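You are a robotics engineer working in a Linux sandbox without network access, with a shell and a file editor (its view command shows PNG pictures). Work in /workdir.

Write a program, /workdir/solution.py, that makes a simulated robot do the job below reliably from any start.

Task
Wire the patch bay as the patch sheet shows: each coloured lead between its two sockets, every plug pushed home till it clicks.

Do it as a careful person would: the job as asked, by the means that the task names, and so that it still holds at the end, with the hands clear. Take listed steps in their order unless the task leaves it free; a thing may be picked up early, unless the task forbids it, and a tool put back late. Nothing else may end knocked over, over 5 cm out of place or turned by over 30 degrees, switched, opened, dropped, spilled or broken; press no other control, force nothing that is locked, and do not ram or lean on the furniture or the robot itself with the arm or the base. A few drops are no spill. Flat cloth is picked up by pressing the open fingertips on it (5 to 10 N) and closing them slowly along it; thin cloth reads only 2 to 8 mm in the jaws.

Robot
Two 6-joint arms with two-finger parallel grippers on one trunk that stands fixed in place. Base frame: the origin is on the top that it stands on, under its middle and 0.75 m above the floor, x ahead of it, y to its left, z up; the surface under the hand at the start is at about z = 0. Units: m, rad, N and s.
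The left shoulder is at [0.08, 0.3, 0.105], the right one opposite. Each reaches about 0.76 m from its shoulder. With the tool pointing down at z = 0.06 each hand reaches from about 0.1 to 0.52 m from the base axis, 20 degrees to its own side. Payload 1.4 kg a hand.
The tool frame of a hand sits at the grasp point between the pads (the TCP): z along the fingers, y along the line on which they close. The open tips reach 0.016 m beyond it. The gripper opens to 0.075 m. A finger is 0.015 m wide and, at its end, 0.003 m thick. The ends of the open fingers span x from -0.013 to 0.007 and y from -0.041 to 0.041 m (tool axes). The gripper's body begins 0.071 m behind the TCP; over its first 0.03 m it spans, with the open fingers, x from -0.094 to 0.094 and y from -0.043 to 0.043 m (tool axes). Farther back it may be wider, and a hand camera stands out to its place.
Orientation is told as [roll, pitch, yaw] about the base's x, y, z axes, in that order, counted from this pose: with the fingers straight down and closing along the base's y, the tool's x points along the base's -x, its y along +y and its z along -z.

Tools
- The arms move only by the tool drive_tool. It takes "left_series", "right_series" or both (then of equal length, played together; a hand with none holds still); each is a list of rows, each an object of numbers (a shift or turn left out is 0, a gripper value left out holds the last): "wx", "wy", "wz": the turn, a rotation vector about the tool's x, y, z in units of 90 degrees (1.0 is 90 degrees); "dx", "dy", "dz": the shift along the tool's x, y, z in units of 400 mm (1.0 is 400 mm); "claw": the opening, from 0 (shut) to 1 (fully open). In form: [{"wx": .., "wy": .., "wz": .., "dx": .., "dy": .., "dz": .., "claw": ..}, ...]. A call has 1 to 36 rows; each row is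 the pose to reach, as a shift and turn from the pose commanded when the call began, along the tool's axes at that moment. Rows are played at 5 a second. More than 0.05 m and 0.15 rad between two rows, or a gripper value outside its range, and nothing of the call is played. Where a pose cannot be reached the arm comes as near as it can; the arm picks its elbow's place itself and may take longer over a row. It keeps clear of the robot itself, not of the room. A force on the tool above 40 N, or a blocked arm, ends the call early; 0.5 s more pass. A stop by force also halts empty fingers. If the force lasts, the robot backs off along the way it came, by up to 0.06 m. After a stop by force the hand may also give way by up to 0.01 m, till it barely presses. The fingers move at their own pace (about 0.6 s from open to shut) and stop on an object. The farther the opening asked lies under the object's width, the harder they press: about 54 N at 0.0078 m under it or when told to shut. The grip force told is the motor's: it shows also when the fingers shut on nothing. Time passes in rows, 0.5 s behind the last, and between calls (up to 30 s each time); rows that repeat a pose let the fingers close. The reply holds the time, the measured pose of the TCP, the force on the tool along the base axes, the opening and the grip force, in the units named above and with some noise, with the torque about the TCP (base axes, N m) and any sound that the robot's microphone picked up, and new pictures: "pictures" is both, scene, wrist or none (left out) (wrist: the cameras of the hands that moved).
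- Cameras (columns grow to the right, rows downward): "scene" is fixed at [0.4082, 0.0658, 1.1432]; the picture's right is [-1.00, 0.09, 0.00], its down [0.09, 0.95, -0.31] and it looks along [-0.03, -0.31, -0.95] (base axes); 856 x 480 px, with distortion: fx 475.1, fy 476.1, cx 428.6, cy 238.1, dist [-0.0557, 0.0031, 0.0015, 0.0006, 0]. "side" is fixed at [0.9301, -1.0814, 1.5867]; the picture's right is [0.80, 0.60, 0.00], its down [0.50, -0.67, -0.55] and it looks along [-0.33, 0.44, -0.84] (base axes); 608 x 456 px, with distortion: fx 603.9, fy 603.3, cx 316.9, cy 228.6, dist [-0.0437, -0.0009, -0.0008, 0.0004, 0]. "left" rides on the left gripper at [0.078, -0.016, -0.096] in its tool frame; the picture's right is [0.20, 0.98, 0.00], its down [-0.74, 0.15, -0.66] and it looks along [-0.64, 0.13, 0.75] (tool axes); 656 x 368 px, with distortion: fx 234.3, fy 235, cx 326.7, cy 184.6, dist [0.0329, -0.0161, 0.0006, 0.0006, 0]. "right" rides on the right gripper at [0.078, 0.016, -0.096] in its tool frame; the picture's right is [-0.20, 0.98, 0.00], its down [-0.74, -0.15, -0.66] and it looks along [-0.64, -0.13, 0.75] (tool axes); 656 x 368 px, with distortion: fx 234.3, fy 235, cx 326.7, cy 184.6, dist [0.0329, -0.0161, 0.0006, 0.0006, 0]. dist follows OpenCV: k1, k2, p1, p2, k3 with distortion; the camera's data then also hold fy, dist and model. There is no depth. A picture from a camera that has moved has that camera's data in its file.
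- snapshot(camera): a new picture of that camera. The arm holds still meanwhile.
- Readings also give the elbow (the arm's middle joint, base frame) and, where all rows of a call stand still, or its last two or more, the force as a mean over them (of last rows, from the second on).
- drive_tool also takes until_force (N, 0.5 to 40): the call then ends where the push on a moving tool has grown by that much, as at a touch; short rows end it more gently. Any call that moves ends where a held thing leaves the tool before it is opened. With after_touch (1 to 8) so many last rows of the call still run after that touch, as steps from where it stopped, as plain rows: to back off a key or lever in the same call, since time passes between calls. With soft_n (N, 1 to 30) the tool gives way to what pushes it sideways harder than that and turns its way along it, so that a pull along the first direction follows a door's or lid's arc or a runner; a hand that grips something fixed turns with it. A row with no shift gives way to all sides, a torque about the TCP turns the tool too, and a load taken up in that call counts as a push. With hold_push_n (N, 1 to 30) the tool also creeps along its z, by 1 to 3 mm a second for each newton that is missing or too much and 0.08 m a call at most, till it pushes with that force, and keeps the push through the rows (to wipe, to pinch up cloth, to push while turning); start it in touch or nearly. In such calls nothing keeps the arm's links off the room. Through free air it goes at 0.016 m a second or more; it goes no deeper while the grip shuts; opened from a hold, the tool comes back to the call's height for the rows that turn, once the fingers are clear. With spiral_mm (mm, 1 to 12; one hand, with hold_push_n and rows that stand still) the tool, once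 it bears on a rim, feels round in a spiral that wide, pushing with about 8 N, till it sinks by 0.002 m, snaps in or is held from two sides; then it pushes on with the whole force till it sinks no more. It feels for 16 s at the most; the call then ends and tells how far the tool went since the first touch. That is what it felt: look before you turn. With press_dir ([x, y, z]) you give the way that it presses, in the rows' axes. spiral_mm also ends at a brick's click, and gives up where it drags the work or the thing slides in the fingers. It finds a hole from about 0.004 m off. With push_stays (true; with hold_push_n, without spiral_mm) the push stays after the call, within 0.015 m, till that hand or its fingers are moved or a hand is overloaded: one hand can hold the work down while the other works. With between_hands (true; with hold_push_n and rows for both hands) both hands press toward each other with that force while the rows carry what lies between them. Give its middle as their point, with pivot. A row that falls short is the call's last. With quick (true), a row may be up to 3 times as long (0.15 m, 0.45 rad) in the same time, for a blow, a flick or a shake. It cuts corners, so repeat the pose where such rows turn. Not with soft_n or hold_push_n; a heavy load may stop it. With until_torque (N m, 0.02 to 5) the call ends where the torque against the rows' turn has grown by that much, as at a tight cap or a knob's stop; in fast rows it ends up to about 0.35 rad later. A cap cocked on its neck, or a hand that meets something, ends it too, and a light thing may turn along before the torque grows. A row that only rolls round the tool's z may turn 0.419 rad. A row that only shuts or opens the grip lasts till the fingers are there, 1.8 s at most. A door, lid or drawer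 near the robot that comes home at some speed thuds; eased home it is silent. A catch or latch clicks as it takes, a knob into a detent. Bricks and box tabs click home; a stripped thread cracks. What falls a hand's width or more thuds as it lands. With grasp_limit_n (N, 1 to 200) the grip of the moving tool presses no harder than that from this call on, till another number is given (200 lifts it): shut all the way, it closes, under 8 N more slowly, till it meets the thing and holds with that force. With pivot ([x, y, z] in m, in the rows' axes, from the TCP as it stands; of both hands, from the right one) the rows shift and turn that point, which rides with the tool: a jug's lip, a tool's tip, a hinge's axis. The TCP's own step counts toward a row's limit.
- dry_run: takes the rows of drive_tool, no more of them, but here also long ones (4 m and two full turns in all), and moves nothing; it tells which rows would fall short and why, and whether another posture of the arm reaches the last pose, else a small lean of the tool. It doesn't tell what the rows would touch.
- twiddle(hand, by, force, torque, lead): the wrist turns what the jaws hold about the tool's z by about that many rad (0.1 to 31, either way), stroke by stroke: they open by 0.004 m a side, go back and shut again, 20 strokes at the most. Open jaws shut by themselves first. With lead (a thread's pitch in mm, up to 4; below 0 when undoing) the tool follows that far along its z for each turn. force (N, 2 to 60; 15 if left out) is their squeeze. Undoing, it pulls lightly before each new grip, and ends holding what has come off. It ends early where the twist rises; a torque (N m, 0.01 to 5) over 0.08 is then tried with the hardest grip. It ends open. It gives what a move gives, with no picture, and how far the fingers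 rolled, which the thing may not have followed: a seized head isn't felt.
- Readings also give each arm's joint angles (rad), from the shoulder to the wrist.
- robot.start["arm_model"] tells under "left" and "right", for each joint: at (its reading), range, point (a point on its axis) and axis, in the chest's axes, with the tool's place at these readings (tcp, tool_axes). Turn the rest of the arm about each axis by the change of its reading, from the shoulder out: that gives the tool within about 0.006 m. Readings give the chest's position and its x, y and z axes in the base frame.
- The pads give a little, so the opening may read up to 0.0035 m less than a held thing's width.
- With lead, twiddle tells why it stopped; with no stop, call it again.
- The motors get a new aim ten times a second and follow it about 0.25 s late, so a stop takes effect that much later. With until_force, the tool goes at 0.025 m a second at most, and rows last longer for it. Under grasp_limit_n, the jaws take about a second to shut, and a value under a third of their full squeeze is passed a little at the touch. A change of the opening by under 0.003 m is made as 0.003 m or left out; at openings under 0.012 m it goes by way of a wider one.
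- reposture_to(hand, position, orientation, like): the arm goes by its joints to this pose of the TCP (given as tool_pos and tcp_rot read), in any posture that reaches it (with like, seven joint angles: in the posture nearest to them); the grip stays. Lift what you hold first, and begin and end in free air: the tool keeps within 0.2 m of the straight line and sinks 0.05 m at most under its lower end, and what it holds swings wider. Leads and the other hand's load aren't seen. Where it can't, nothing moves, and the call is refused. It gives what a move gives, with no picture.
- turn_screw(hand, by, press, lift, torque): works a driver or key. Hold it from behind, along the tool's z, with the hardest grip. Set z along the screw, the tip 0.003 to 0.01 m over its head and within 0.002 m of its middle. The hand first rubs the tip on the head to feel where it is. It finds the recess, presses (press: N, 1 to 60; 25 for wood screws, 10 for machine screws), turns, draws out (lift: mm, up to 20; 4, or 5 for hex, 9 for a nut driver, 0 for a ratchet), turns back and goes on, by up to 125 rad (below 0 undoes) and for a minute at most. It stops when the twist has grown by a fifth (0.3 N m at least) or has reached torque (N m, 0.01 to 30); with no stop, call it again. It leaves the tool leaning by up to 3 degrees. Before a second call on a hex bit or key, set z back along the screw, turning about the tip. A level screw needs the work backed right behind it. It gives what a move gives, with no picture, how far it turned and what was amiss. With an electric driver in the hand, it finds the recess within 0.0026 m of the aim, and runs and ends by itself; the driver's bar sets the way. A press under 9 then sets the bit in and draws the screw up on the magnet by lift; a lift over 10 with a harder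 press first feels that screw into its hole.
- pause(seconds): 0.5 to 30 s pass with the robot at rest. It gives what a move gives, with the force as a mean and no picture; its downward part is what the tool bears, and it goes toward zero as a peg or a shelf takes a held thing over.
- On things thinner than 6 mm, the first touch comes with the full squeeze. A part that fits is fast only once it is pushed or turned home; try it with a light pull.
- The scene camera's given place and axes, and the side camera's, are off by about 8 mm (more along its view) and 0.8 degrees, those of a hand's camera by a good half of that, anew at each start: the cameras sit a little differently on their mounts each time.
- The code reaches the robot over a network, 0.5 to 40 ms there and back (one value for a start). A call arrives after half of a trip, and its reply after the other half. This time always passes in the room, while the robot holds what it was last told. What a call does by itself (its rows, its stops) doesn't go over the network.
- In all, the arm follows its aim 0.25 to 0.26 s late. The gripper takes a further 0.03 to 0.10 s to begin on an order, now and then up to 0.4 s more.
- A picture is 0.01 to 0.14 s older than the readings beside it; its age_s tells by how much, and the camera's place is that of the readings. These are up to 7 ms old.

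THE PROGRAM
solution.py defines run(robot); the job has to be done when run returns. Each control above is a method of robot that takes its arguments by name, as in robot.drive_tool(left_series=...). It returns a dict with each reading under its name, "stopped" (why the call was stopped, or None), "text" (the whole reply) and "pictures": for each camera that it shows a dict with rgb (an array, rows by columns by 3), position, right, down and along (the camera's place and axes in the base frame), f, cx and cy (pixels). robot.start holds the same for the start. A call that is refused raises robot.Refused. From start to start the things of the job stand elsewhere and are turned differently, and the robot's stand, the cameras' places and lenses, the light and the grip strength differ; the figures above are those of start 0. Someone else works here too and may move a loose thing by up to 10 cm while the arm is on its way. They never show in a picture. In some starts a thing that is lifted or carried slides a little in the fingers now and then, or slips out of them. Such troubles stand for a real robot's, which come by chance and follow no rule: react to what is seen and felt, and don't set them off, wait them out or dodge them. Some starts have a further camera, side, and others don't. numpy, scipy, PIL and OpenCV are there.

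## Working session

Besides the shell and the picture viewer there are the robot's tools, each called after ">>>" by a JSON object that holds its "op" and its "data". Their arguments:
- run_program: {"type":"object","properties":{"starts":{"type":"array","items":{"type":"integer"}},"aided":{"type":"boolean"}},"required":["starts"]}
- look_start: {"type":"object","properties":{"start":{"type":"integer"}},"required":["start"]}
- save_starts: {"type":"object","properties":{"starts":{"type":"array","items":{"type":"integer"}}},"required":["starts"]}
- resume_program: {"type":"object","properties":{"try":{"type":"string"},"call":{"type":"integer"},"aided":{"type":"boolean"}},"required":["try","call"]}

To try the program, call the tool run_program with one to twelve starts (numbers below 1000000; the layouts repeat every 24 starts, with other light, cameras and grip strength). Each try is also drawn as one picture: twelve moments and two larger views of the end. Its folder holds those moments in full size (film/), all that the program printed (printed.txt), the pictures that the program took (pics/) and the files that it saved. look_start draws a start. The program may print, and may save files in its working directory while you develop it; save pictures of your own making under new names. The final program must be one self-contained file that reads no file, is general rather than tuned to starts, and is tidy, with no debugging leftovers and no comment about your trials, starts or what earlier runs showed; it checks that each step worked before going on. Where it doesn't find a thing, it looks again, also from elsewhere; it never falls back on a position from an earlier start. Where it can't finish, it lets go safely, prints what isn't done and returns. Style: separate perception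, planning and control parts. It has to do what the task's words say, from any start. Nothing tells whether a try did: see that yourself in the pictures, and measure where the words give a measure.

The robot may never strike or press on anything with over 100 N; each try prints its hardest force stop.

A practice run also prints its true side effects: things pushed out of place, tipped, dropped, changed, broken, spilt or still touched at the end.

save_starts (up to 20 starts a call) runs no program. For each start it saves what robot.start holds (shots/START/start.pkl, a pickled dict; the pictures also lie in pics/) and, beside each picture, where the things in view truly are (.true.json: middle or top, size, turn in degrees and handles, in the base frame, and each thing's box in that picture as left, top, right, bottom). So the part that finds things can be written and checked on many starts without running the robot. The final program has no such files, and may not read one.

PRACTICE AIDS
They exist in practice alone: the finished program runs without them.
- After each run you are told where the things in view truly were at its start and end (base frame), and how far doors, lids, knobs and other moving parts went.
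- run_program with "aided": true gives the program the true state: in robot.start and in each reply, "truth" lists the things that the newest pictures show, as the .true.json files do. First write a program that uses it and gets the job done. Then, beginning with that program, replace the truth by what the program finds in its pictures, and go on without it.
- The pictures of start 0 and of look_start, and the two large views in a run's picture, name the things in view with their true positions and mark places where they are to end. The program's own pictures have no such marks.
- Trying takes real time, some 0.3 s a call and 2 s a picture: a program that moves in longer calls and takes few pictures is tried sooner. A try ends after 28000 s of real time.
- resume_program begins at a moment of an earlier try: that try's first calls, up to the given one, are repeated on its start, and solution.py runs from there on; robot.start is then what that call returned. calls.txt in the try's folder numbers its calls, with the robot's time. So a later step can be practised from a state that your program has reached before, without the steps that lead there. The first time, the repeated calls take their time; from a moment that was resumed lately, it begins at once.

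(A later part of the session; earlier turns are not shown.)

```bash
cd /workdir; cat src/20_bay.py; cat src/30_plugs.py
```

```text
# =============================================================================
# Perception: the bay
# =============================================================================

BAY_HEIGHT = 0.045
BAY_HALF = np.array([0.050, 0.1335])
SOCKETS = np.array([[(row - 0.5) * 0.038, (column - 2.5) * 0.043, 0.0]
                    for row in range(2) for column in range(6)])


def plate_look(points):
    """Rough brightness of the bay's top at points in its own frame, without the lettering."""
    x, y = points[..., 0], points[..., 1]
    look = np.where(x < -0.0325, 1.25, np.where((x > 0.033) & (x < 0.048), 0.3, 1.0))
    radius = norm(points[..., None, :] - SOCKETS).min(axis=-1)
    look = look * np.interp(radius * 1000, [3.2, 3.6, 4.4, 4.8, 8.7, 9.3], [0, 0.9, 0.9, 0, 0, 1])
    return np.where((abs(x) < BAY_HALF[0]) & (abs(y) < BAY_HALF[1]), look, 0.0).astype(np.float32)


def local_contrast(image, valid, fine, coarse):
    """Band-pass with its amplitude evened out, so that shade and glare count little."""
    def blur(values, sigma):
        return cv2.GaussianBlur(values * valid, (0, 0), sigma) / (cv2.GaussianBlur(valid, (0, 0), sigma) + 1e-3)
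    band = blur(image, fine) - blur(image, coarse)
    return band / np.sqrt(blur(band * band, coarse) + 0.005) * valid


def find_plate(view, guess, reach, turns_deg):
    """The bay's pose as this view has it, searched for round a guess, and how well it matches."""
    cell = 0.0015
    half = BAY_HALF + 0.012
    look = plate_look(plane_grid(*half, cell))
    look = local_contrast(look, np.ones_like(look), 1.0, 5.0)
    grid = plane_grid(*(half + reach), cell)
    best = (-1.0, guess)
    for angle in np.radians(turns_deg):
        pose = Pose(guess.p, turn([0, 0, angle]) @ guess.R)
        pixels = view.project(pose.to_world(grid))
        seen = local_contrast(sample_image(view.grey, pixels), np.floor(sample_image(view.open, pixels) + 1e-3), 1.0, 5.0)
        score, cells = peak_of(cv2.matchTemplate(seen, look, cv2.TM_CCORR) / np.sum(look * look))
        if score > best[0]:
            best = (score, Pose(pose.to_world(np.append(cells * cell, 0)), pose.R))
    return best[1], best[0]


def spot_sockets(view, bay, reach, which=range(len(SOCKETS))):
    """Numbers and pixels of the empty sockets that show within reach of where they are expected."""
    cell, half = 0.0004, 0.0116
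    look = cv2.GaussianBlur(plate_look(plane_grid(half, half, cell) + SOCKETS[2]), (0, 0), 1.3)
    grid = plane_grid(half + reach, half + reach, cell)
    numbers, pixels = [], []
    for number in which:
        patch = view.sample(view.grey, bay.to_world(grid + SOCKETS[number]))
        score, cells = peak_of(cv2.matchTemplate(patch, look, cv2.TM_CCOEFF_NORMED))
        place = SOCKETS[number] + np.append(cells * cell, 0)
        disc = bay.to_world(plane_grid(0.009, 0.009, 0.003) + place)
        if score > 0.6 and np.abs(cells).max() * cell < reach - cell and view.sample(view.open, disc).min() > 0.9:
            numbers.append(number)
            pixels.append(view.project(bay.to_world(place)))
    return np.array(numbers, int), np.array(pixels).reshape(-1, 2)


def fit_camera(view, points, pixels, slack, turn_slack):
    """The camera pose near the view's own that brings the points to the pixels, and their errors."""
    scale = np.repeat([slack, turn_slack], 3)

    def errors(step):
        return view.project(points, view.pose.nudged(step * scale)) - pixels
    step = least_squares(lambda s: np.append(errors(s) / 0.3, s), np.zeros(6), loss="soft_l1").x
    return view.pose.nudged(step * scale), norm(errors(step))


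def survey_sockets(view, bay):
    """Numbers and pixels of the sockets in a view whose pose may be off by centimetres."""
    seen, score = find_plate(view, bay, 0.04, [-3, 0, 3])
    told = view.pose
    view.pose = bay @ seen.inverse() @ told
    for reach in (0.008, 0.004, 0.002):
        numbers, pixels = spot_sockets(view, bay, reach)
        if len(numbers) < 4:
            break
        view.pose, errors = fit_camera(view, bay.to_world(SOCKETS[numbers]), pixels, 0.01, 0.05)
        numbers, pixels = numbers[errors < 0.6], pixels[errors < 0.6]
    view.pose = told
    return (numbers, pixels) if score > 0.2 and len(numbers) >= 5 else None


def fix_view(view, bay, empty):
    """Correct the pose of a hand camera, and of its tool, by the empty sockets. Gives those that were seen."""
    reckoned, seen = view.pose, ([], [])
    for reach in (0.007, 0.003):
        numbers, pixels = spot_sockets(view, bay, reach, empty)
        view.pose = reckoned
        while len(numbers) >= 2:
            pose, errors = fit_camera(view, bay.to_world(SOCKETS[numbers]), pixels, 0.002, 0.005)
            if errors.max() < 0.9:
                view.pose, seen = pose, (numbers, pixels)
                break
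            numbers, pixels = np.delete(numbers, errors.argmax()), np.delete(pixels, errors.argmax(), axis=0)
    view.tool = view.pose @ reckoned.inverse() @ view.tool
    return seen


# =============================================================================
# Perception: plugs
# =============================================================================

# Places along a plug, counted from its middle toward its tip, and its radii.
BOOT_END, SHOULDER, COLLAR, SHAFT, TIP = -0.0385, -0.0277, 0.0026, 0.0086, 0.0385
RINGS = (0.0231, 0.0291)
BARREL_RADIUS, SHAFT_RADIUS = 0.0068, 0.0032
PLUG_SPACING = 0.048

# Hue as an angle in the plane (log red/green, log green/blue), its spread, and the least chroma.
HUES = {"yellow": (80, 20, 0.5), "orange": (47, 17, 0.7), "purple": (-56, 25, 0.3), "blue": (-132, 25, 0.3), "white": None}


class Plug:
    """A plug's middle and the direction of its tip, or a stack of them."""

    def __init__(self, middle, axis, score=0.0):
        self.middle, self.axis, self.score = np.asarray(middle, float), unit(axis), score

    @staticmethod
    def through(point, place, axis):
        """The plug whose given place along it lies at the point."""
        return Plug(point - place * unit(axis), axis)

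    def at(self, place):
        return self.middle + place * self.axis

    @property
    def tip(self):
        return self.at(TIP)

    @property
    def lean(self):
        return np.degrees(np.arccos(np.clip(-self.axis[..., 2], -1, 1)))

    def moved(self, pose):
        return Plug(pose.to_world(self.middle), self.axis @ pose.R.T, self.score)


def colour_match(logs, colour):
    """From 0 to 1, how well logarithms of (red, green, blue) fit the colour's name."""
    u, v = logs[..., 0] - logs[..., 1], logs[..., 1] - logs[..., 2]
    chroma = np.hypot(u, v)
    if not HUES.get(colour):
        lit = ramp(logs[..., 1], 3.0, 4.2) if colour == "white" else 1.0
        return lit * ramp(np.hypot(u - 0.04, v - 0.04), 0.45, 0.22)
    hue, spread, least = HUES[colour]
    off = (np.degrees(np.arctan2(v, u)) - hue + 180) % 360 - 180
    return ramp(chroma, 0.5 * least, 1.3 * least) * ramp(abs(off), 1.2 * spread, 0.6 * spread)


def channels_of(view, colour):
    """Brightness, two chroma channels and the match with the colour, as one image."""
    if colour not in view.channels:
        logs = cv2.GaussianBlur(view.logs, (0, 0), 0.8)
        image = np.dstack([cv2.GaussianBlur(view.grey, (0, 0), 0.5), logs[..., 0] - logs[..., 1],
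                           logs[..., 1] - logs[..., 2], colour_match(logs, colour)])
        view.channels[colour] = image.astype(np.float32)
    return view.channels[colour]


def probe_table():
    """Groups of points on a plug as a camera sees it.

    A point is (along, aside, toward the camera) in metres, then (along, aside) in steps of about a pixel.
    """
    def front(place, radius, angle, step=0):
        return place, radius * np.sin(angle), radius * np.cos(angle), step, 0

    def flanks(places, radius):
        return [[(place, side * radius, 0, 0, side * step) for place in places for side in (-1, 1)] for step in (-1, 1)]

    def across(place, radius, angles):
        return [[front(place, radius, angle, step) for angle in angles] for step in (-1, 1)]

    barrel = np.linspace(SHOULDER + 0.004, COLLAR - 0.003, 4)
    return {
        "skin": [[front(place, BARREL_RADIUS, angle) for place in barrel] for angle in (-0.6, 0, 0.6)],
        "barrel flanks": flanks(barrel, BARREL_RADIUS),
        "collar flanks": flanks([(COLLAR + SHAFT) / 2], BARREL_RADIUS),
        "shaft flanks": flanks([0.014, 0.020, 0.0263], SHAFT_RADIUS),
        "boot flanks": flanks([-0.033], 0.004),
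        "shoulder": across(SHOULDER, BARREL_RADIUS, (-0.4, 0, 0.4)),
        "collar": across(COLLAR, BARREL_RADIUS, (-0.6, 0, 0.6)),
        "collar end": across(SHAFT, BARREL_RADIUS, (-0.9, 0.9)),
        "boot": [[front(-0.034, 0.004, angle) for angle in (-0.3, 0.3)]],
        "cable": [[front(place, 0.0025, 0) for place in (-0.043, -0.049)]],
        "rings": [[front(place + shift, SHAFT_RADIUS, angle) for place in RINGS for angle in (-0.4, 0.4)]
                  for shift in (-0.0024, 0, 0.0024)],
        "beside": [[(place, side * 0.011, 0, 0, side) for place in barrel[1:3] for side in (-1, 1)]],
    }


PROBES = {name: np.array(points, float) for name, points in probe_table().items()}


def plug_evidence(view, colour, plugs, blur=0.0, shaft=1.0):
    """From about 0 to 1 for each of the plugs: how well the view shows it. A blur forgives that much error."""
    eye = view.pose.p - plugs.middle
    aside = unit(np.cross(plugs.axis, eye))
    axes = np.stack([plugs.axis, aside, np.cross(aside, plugs.axis)], 1)
    pixel = norm(eye) / view.focal[0]
    step = np.maximum(pixel, blur)
    table = np.concatenate([points.reshape(-1, 5) for points in PROBES.values()])
    own = table[:, :3] + step[:, None, None] * np.pad(table[:, 3:], ((0, 0), (0, 1)))
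    values = view.sample(channels_of(view, colour), plugs.middle[:, None] + own @ axes)
    ends = np.cumsum([points[..., 0].size for points in PROBES.values()])[:-1]
    seen = {name: part.reshape((len(step),) + points.shape[:2] + (4,))
            for (name, points), part in zip(PROBES.items(), np.split(values, ends, axis=1))}

    def soft(x, scale=0.35):
        return x / (abs(x) + scale)

    def edge(name):
        jump = seen[name][:, 0] - seen[name][:, 1]
        return soft(norm(jump[..., :3] * [1, 0.7, 0.7])).mean(axis=1)

    def mean(name, channel):
        return seen[name][..., channel].mean(axis=(1, 2))

    skin, rings = seen["skin"], seen["rings"][..., 0]
    tint = mean("skin", 3)
    rough = soft(norm(np.diff(skin[..., :3], axis=2)), 0.6).mean(axis=(1, 2))
    shoulder = soft(np.diff(seen["shoulder"][..., 0], axis=1)).mean(axis=(1, 2))
    boot = soft(skin[:, 1, :, 0].mean(axis=1) - mean("boot", 0))
    ring = soft(np.minimum(rings[:, 0], rings[:, 2]) - rings[:, 1], 0.2).mean(axis=1)
    score = (2.5 * edge("barrel flanks") + 0.7 * edge("collar flanks") + 0.4 * edge("boot flanks") + shoulder + 0.7 * boot
             + edge("collar") + 0.6 * edge("collar end") - 2.0 * rough + 2.0 * tint + 0.5 * mean("cable", 3)
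             + shaft * (1.2 * edge("shaft flanks") + 1.5 * ring * ramp(step, 0.0016, 0.0008)))
    if HUES.get(colour):
        score -= 0.7 * mean("beside", 3) + 0.7 * seen["collar"][:, 1, :, 3].mean(axis=1)
    inside = (skin[..., 0] > 0).all(axis=(1, 2))
    return inside * score * (0.4 + 0.6 * ramp(tint, 0.0, 0.4)) / (6.0 + 1.2 * shaft)


def best_plug(judge, build, seeds, spread, rounds=7, starts=4, count=150):
    """Climb from the best seeds to the parameters whose plug the judge likes most.

    build makes plugs of parameters; judge(plugs, blur) scores them; spread is how far apart the seeds are.
    """
    random = np.random.default_rng(0)
    scores = np.concatenate([judge(build(seeds[i:i + 2000]), 0.002) for i in range(0, len(seeds), 2000)])
    chosen = []
    for index in np.argsort(-scores)[:200]:
        if len(chosen) < starts and all(np.abs((seeds[index] - other) / spread).max() > 2 for other in chosen):
            chosen.append(seeds[index])
    found = []
    for centre in chosen:
        shape = np.diag(np.square(spread))
        for blur in np.geomspace(0.0015, 0.0002, rounds):
            tries = np.vstack([centre, random.multivariate_normal(centre, shape, count)])
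            elite = tries[np.argsort(-judge(build(tries), blur))[:count // 8]]
            shape = 0.25 * shape + 0.9 * np.cov(elite.T)
            centre = elite[:count // 20].mean(axis=0)
        plugs = build(centre[None])
        found.append(Plug(plugs.middle[0], plugs.axis[0], float(judge(plugs, 0.0)[0])))
    return sorted(found, key=lambda plug: -plug.score)


def judge_in(views, colour, shaft=1.0):
    return lambda plugs, blur: np.mean([plug_evidence(view, colour, plugs, blur, shaft) for view in views], axis=0)


def grid_of(*axes):
    return np.stack(np.meshgrid(*axes, indexing="ij"), -1).reshape(-1, len(axes))


def lying_plugs(view, colour, centre, reach, height=0.0):
    """Plugs that lie flat at the height, within reach (x, y) of the centre; the best first."""
    cell = 0.004
    places = grid_of(*[np.arange(at - half, at + half, cell) for at, half in zip(centre, reach)])
    points = np.column_stack([places, np.full(len(places), height + BARREL_RADIUS)])
    blob = np.mean([view.sample(channels_of(view, colour), points + shift)
                    for shift in 0.003 * np.array([[1, 0, 0], [-1, 0, 0], [0, 1, 0], [0, -1, 0]])], axis=0)
    likely = blob[:, 3] * (1 if HUES[colour] else ramp(blob[:, 0], 3.5, 5.6))
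    chosen = np.argsort(-likely)[:600]
    chosen = chosen[likely[chosen] > 0.15]
    if not len(chosen):
        return []
    seeds = np.array([[x, y, angle] for x, y in places[chosen] for angle in np.radians(np.arange(0, 360, 15))])

    def build(x):
        axis = np.column_stack([np.cos(x[:, 2]), np.sin(x[:, 2]), np.zeros(len(x))])
        return Plug.through(np.column_stack([x[:, :2], np.full(len(x), height + BARREL_RADIUS)]), (SHOULDER + COLLAR) / 2, axis)
    return distinct(best_plug(judge_in([view], colour), build, seeds, np.array([0.003, 0.003, 0.15])))


def distinct(plugs):
    kept = []
    for plug in plugs:
        if all(norm(plug.at(-0.013) - other.at(-0.013)) > 0.012 for other in kept):
            kept.append(plug)
    return kept


def held_plug(views, colour, guess, spread):
    """The plug in the jaws, in the tool's frame, from views in which it sat the same way."""
    def build(x):
        pitch = np.arctan2(guess.axis[0], guess.axis[2]) + x[:, 3]
        axis = np.column_stack([np.sin(pitch), x[:, 4], np.cos(pitch)])
        facing = np.column_stack([np.cos(pitch), np.zeros(len(x)), -np.sin(pitch)])
        plugs = Plug(guess.middle * [1, 0, 1] + x[:, :1] * axis + x[:, 1:2] * facing + x[:, 2:3] * [0, 1, 0], axis)
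        plugs.doubt = 0.008 * np.sum(np.square(x / doubt), axis=1)
        return plugs

    def judge(plugs, blur):
        return np.mean([plug_evidence(view, colour, plugs.moved(view.tool), blur) for view in views], axis=0) - plugs.doubt
    colour = colour if HUES[colour] else "grey"
    doubt = np.array([3 * spread, spread, 0.002, 15 * spread, 0.03])
    seeds = np.random.default_rng(0).normal(size=(1200, 5)) * doubt
    return best_plug(judge, build, seeds, np.array([0.002, 0.002, 0.001, 0.04, 0.02]), rounds=10, starts=2)[0]


def standing_plugs(views, colour, near, reach, most_lean=0.5, shaft=1.0):
    """Plugs whose tips are within reach (x, y, z) of a point, upright or leaning; the best first."""
    def build(x):
        return Plug.through(near + x[:, :3] * (np.array(reach) > 0), TIP, np.column_stack([x[:, 3:], -np.ones(len(x))]))
    count = int(np.clip(6000 * most_lean * np.prod(np.array(reach) / 0.01 + 0.3), 600, 30000))
    seeds = np.random.default_rng(0).uniform(-1, 1, (count, 5)) * np.append(reach, [most_lean] * 2)
    spread = np.append(np.clip(reach, 0.0005, 0.004), [0.08, 0.08])
    return distinct(best_plug(judge_in(views, colour, shaft), build, seeds, spread, rounds=10))
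```

```bash
cd /workdir; cat src/50_arm.py; cat src/70_hand.py; cat build.py
```

```text
# =============================================================================
# Arm model: kinematics, and what the joint readings are off by
# =============================================================================

JOINTS = [0, 1, 3, 4, 5, 6]


class Arm:
    """Kinematics of one arm, with joint offsets, sag and the hand camera's mounting error."""

    LINK_MASSES = (1.0, 1.0, 0.5, 0.9)
    SAG_PER_NM = np.radians([0.0, 0.14, 0.11, 0.4, 0.5, 0.0])
    SLACK = np.radians([0.0, -0.85, 0.15, 0.0, 0.0, 0.0])
    GIVE_PER_NM = 1 / np.array([80.0, 80.0, 80.0, 9.3, 9.5, 10.0])

    def __init__(self, start, side):
        model = start["arm_model"][side]
        chest = Pose(start["chest position"], np.transpose(start["chest axes"]))
        self.rest = np.array(model["at"])[JOINTS]
        self.low, self.high = np.array(model["range"])[JOINTS].T
        self.points = chest.to_world(np.array(model["point"])[JOINTS])
        self.axes = unit(np.array(model["axis"])[JOINTS]) @ chest.R.T
        u, _, vt = np.linalg.svd(np.transpose(model["tool_axes"]))
        self.tool = chest @ Pose(model["tcp"], u @ vt)
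        self.ahead, _ = self.inverse(Pose(self.points[0] * [1, 1, 0] + [0.27, 0.0, 0.12], FINGERS_DOWN))
        self.adjust(np.zeros(15))

    def adjust(self, errors):
        """Take the joints' offsets, the camera's mounting error, and the error of the tool's place right ahead."""
        self.offsets, self.mount = self.SLACK + errors[:6], errors[6:12]
        bent = self.ahead + self.offsets + self.sag(self.ahead)
        self.shift = errors[12:15] + self.forward(self.ahead).p - self.forward(bent).p

    def chain(self, q):
        """Tool pose, joint points and joint axes at the angles q (which may be stacked)."""
        link = Pose(np.zeros(q.shape[:-1] + (3,)), np.broadcast_to(np.eye(3), q.shape[:-1] + (3, 3)))
        turns = turn(self.axes * (q - self.rest)[..., None])
        points, axes = [], []
        for i, point in enumerate(self.points):
            points.append(link.p + link.R @ point)
            axes.append(link.R @ self.axes[i])
            link = link @ Pose(point - turns[..., i, :, :] @ point, turns[..., i, :, :])
        return link @ self.tool, np.stack(points, -2), np.stack(axes, -2)

    def forward(self, q):
        return self.chain(q)[0]

    def inverse(self, goal, margin=0.0):
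        """Joint angles nearest to the goal pose(s) within the joints' ranges, and by how much they miss."""
        away = goal.p - self.points[0]
        q = np.zeros(goal.p.shape[:-1] + (6,)) + [0.0, 0.5, 1.3, 1.1, np.pi / 2, 0.0]
        q[..., 0] = np.arctan2(away[..., 1], away[..., 0]) * self.axes[0, 2]
        low, high = self.low + margin, self.high - margin
        for _ in range(25):
            tool, points, axes = self.chain(q)
            miss = np.concatenate([goal.p - tool.p, 0.1 * rotvec_of(goal.R @ np.swapaxes(tool.R, -1, -2))], -1)
            effect = np.concatenate([np.cross(axes, tool.p[..., None, :] - points), 0.1 * axes], -1)
            pull = (effect @ miss[..., None])[..., 0]
            effect = effect * ~(((q <= low) & (pull < 0)) | ((q >= high) & (pull > 0)))[..., None]
            step = np.linalg.solve(effect @ np.swapaxes(effect, -1, -2) + 1e-4 * np.eye(6), effect @ miss[..., None])[..., 0]
            q = np.clip(q + step / np.maximum(1, 2.5 * np.abs(step).max(axis=-1, keepdims=True)), low, high)
            if np.abs(step).max() < 1e-4:
                break
        return q, norm(miss)

    def sag(self, q):
        """How far the weight of the links bends each joint."""
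        tool, points, axes = self.chain(q)
        joint = np.moveaxis(points, -2, 0)
        centres = ((joint[1] + joint[2]) / 2, (joint[2] + joint[3]) / 2, joint[4], joint[5] + 0.03 * tool.R[..., 2])
        torque = 0.0
        for centre, mass, carriers in zip(centres, self.LINK_MASSES, (2, 3, 4, 6)):
            moment = np.cross(centre[..., None, :] - points, -9.8 * mass * UP)
            torque = torque + np.sum(axes * moment, axis=-1) * (np.arange(6) < carriers)
        return torque * self.SAG_PER_NM

    def correction(self, q):
        """The motion that takes the hand from where it is read to where it truly is."""
        return self.forward(q + self.offsets + self.sag(q)).shifted(self.shift) @ self.forward(q).inverse()

    def true_camera(self, q, told):
        return self.correction(q) @ told @ Pose(self.mount[:3], turn(self.mount[3:]))

    def reading_for(self, goal):
        """The pose(s) to command for the true goal, or for the nearest that the joints allow."""
        q, _ = self.inverse(goal.shifted(-self.shift))
        q = q - self.offsets - self.sag(q)
        cramped = ((q < self.low + 0.02) | (q > self.high - 0.02)).any(axis=-1)
        if cramped.any():
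            q = np.where(cramped[..., None], self.inverse(self.forward(q), 0.02)[0], q)
        return self.forward(q)

    def braced(self, goal, point, force):
        """What to aim at so that the soft joints hold the goal while a point of the tool exerts the force."""
        q, _ = self.inverse(goal)
        tool, points, axes = self.chain(q)
        torque = np.sum(axes * np.cross(tool.to_world(point) - points, force), axis=-1)
        return self.forward(q + torque * self.GIVE_PER_NM)

    def reaches(self, goal, margin=0.04):
        """Whether the true goal(s) can be had with that much room to the joints' limits."""
        q, miss = self.inverse(goal.shifted(-self.shift), -0.1)
        q = q - self.offsets - self.sag(q)
        return (miss < 5e-4) & ((q > self.low + margin) & (q < self.high - margin)).all(axis=-1)


class Calibration:
    """Fits the arm's errors and the bay's pose to all sightings of the sockets so far."""

    SPREAD = np.concatenate([np.radians([0.6, 0.4, 0.4, 2.4, 2.0, 2.2]), [0.003, 0.003, 0.007], [0.008] * 3,
                             [0.002] * 3, [0.03, 0.03, 0.05]])

    def __init__(self, arm, bay):
        self.arm, self.first_guess, self.bay = arm, bay, bay
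        self.values = np.zeros(len(self.SPREAD))
        self.sightings = []

    def add(self, view, numbers, pixels):
        self.lens = view
        self.sightings.append((view.angles, view.told, numbers, pixels))

    def fit(self):
        """Gives the typical error, in pixels, of each sighting."""
        angles, told, numbers, pixels = zip(*self.sightings)
        angles, told = np.array(angles), Pose.stack(told)
        which = np.repeat(np.arange(len(numbers)), [len(part) for part in numbers])
        sockets, pixels = SOCKETS[np.concatenate(numbers)], np.concatenate(pixels)

        def errors(values):
            x = values * self.SPREAD
            self.arm.adjust(x[:15])
            self.bay = self.first_guess.nudged(np.array([x[15], x[16], 0, 0, 0, x[17]]))
            seen = self.arm.true_camera(angles, told).inverse()[which].to_world(self.bay.to_world(sockets)[:, None])
            return self.lens.project(seen[:, 0], Pose(np.zeros(3))) - pixels
        self.values = least_squares(lambda x: np.append(errors(x) / 1.2, x), self.values,
                                    loss="soft_l1", f_scale=2.0, max_nfev=12).x
        left = norm(errors(self.values))
        return np.array([np.median(left[which == i]) for i in range(len(numbers))])


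# =============================================================================
# Control: one hand
# =============================================================================

class Trouble(Exception):
    """A step did not work out."""


def interpolate(start, goals, step, angle_step):
    """Poses that lead from the start through the goals in steps no longer than given."""
    poses = []
    for goal in goals:
        distance, angle = start.gap_to(goal)
        count = max(1, int(np.ceil(max(distance / step, angle / angle_step))))
        swing = rotvec_of(start.R.T @ goal.R)
        poses += [Pose(start.p + part * (goal.p - start.p), start.R @ turn(part * swing))
                  for part in np.arange(1, count + 1) / count]
        start = goal
    return poses


def calmed(path, rows=4):
    """The path averaged over one swing of a hanging plug, so that it leaves the plug still."""
    path = path[:1] * (rows - 2) + path + path[-1:] * (rows - 1)
    parts = [Pose.stack(path[i:i + rows]) for i in range(len(path) - rows + 1)]
    return [Pose(part.p.mean(axis=0), Rotation.from_matrix(part.R).mean().as_matrix()) for part in parts]


class Hand:
    """Drives one arm. Goals are true poses of the tool; the arm model turns them into commands."""

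    MOST_ROWS = 36

    def __init__(self, robot, side):
        self.robot, self.side = robot, side
        self.arm = Arm(robot.start, side)
        self.reply = robot.start
        self.command = self.reading

    def read(self, name):
        return self.reply[f"{self.side}_{name}"]

    @property
    def angles(self):
        return np.array(self.read("joint angles"))[JOINTS]

    @property
    def reading(self):
        return Pose(self.read("tool_pos"), Rotation.from_euler("xyz", self.read("tcp_rot")).as_matrix() @ FINGERS_DOWN)

    @property
    def pose(self):
        """Where the tool truly is."""
        return self.arm.correction(self.angles) @ self.reading

    @property
    def aim(self):
        """Where the tool would truly come to rest in free air."""
        return self.arm.correction(self.angles) @ self.command

    @property
    def width(self):
        return self.read("width")

    def move(self, *goals, step=0.04, angle_step=0.13, rest=0, claw=None, calm=False, **options):
        """Go through the goals, then rest for some rows. Tells whether no stop came between."""
        path = interpolate(self.aim, goals, step, angle_step) if goals else []
        path = calmed([self.aim] + path) if calm else path
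        readings = list(self.arm.reading_for(Pose.stack(path))) if path else []
        readings = interpolate(self.command, readings, 0.048, 0.145) if path else [self.command]
        readings += readings[-1:] * rest
        pictures = options.pop("pictures", "none")
        while readings:
            part, readings = readings[:self.MOST_ROWS], readings[self.MOST_ROWS:]
            if not self.play(part, claw, pictures="none" if readings else pictures, **options):
                return False
        return True

    def play(self, readings, claw, **options):
        rows = []
        for reading in readings:
            own = self.command.inverse() @ reading
            values = np.concatenate([own.p / 0.4, rotvec_of(own.R) / (np.pi / 2)])
            rows.append(dict(zip(("dx", "dy", "dz", "wx", "wy", "wz"), values.tolist())))
            if claw is not None:
                rows[-1]["claw"] = float(claw)
        self.reply = self.robot.drive_tool(**{f"{self.side}_series": rows}, **options)
        short = re.search(r"row (\d+): .*?short by ([\d.]+) m and ([\d.]+) rad", self.reply["text"])
        whole = not self.reply["stopped"] and not short
        if whole:
            self.command = readings[-1]
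        elif not self.reply["stopped"]:
            before, row = ([self.command] + readings)[int(short[1]) - 1:int(short[1]) + 1]
            line = Pose.stack([before] + interpolate(before, [row], 0.0005, 0.002))
            distance, angle = line.gap_to(row)
            self.command = line[np.argmin(abs(distance - float(short[2])) + 0.1 * abs(angle - float(short[3])))]
        else:
            line = Pose.stack(interpolate(self.command, readings, 0.0003, 0.01))
            distance, angle = line.gap_to(self.reading)
            self.command = line[np.argmin(distance + 0.05 * angle)]
        return whole

    def view(self):
        """The hand camera's picture of the last move, with the camera's true pose."""
        view = View(self.reply["pictures"][self.side])
        view.told, view.angles = view.pose, self.angles
        view.pose = self.arm.true_camera(view.angles, view.told)
        view.tool = self.pose
        return view


import glob,sys
src=''.join(open(f).read() for f in sorted(glob.glob('/workdir/src/[0-9]*.py')))
open('/workdir/core.py','w').write(src.rstrip()+'\n')
if len(sys.argv)>1:
    open('/workdir/solution.py','w').write((src+''.join(open('/workdir/'+f).read()+'\n' for f in sys.argv[1:] if f!='final')).rstrip()+'\n')
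import ast,builtins
t=ast.parse(open('/workdir/solution.py').read());defs=set(dir(builtins))
for n in ast.walk(t):
    if isinstance(n,ast.Name) and not isinstance(n.ctx,ast.Load): defs.add(n.id)
    elif isinstance(n,(ast.FunctionDef,ast.ClassDef)): defs.add(n.name)
    elif isinstance(n,ast.arg): defs.add(n.arg)
    elif isinstance(n,ast.alias): defs.add((n.asname or n.name).split('.')[0])
    elif isinstance(n,ast.ExceptHandler) and n.name: defs.add(n.name)
print('undefined:',sorted({n.id for n in ast.walk(t) if isinstance(n,ast.Name) and n.id not in defs}))
```

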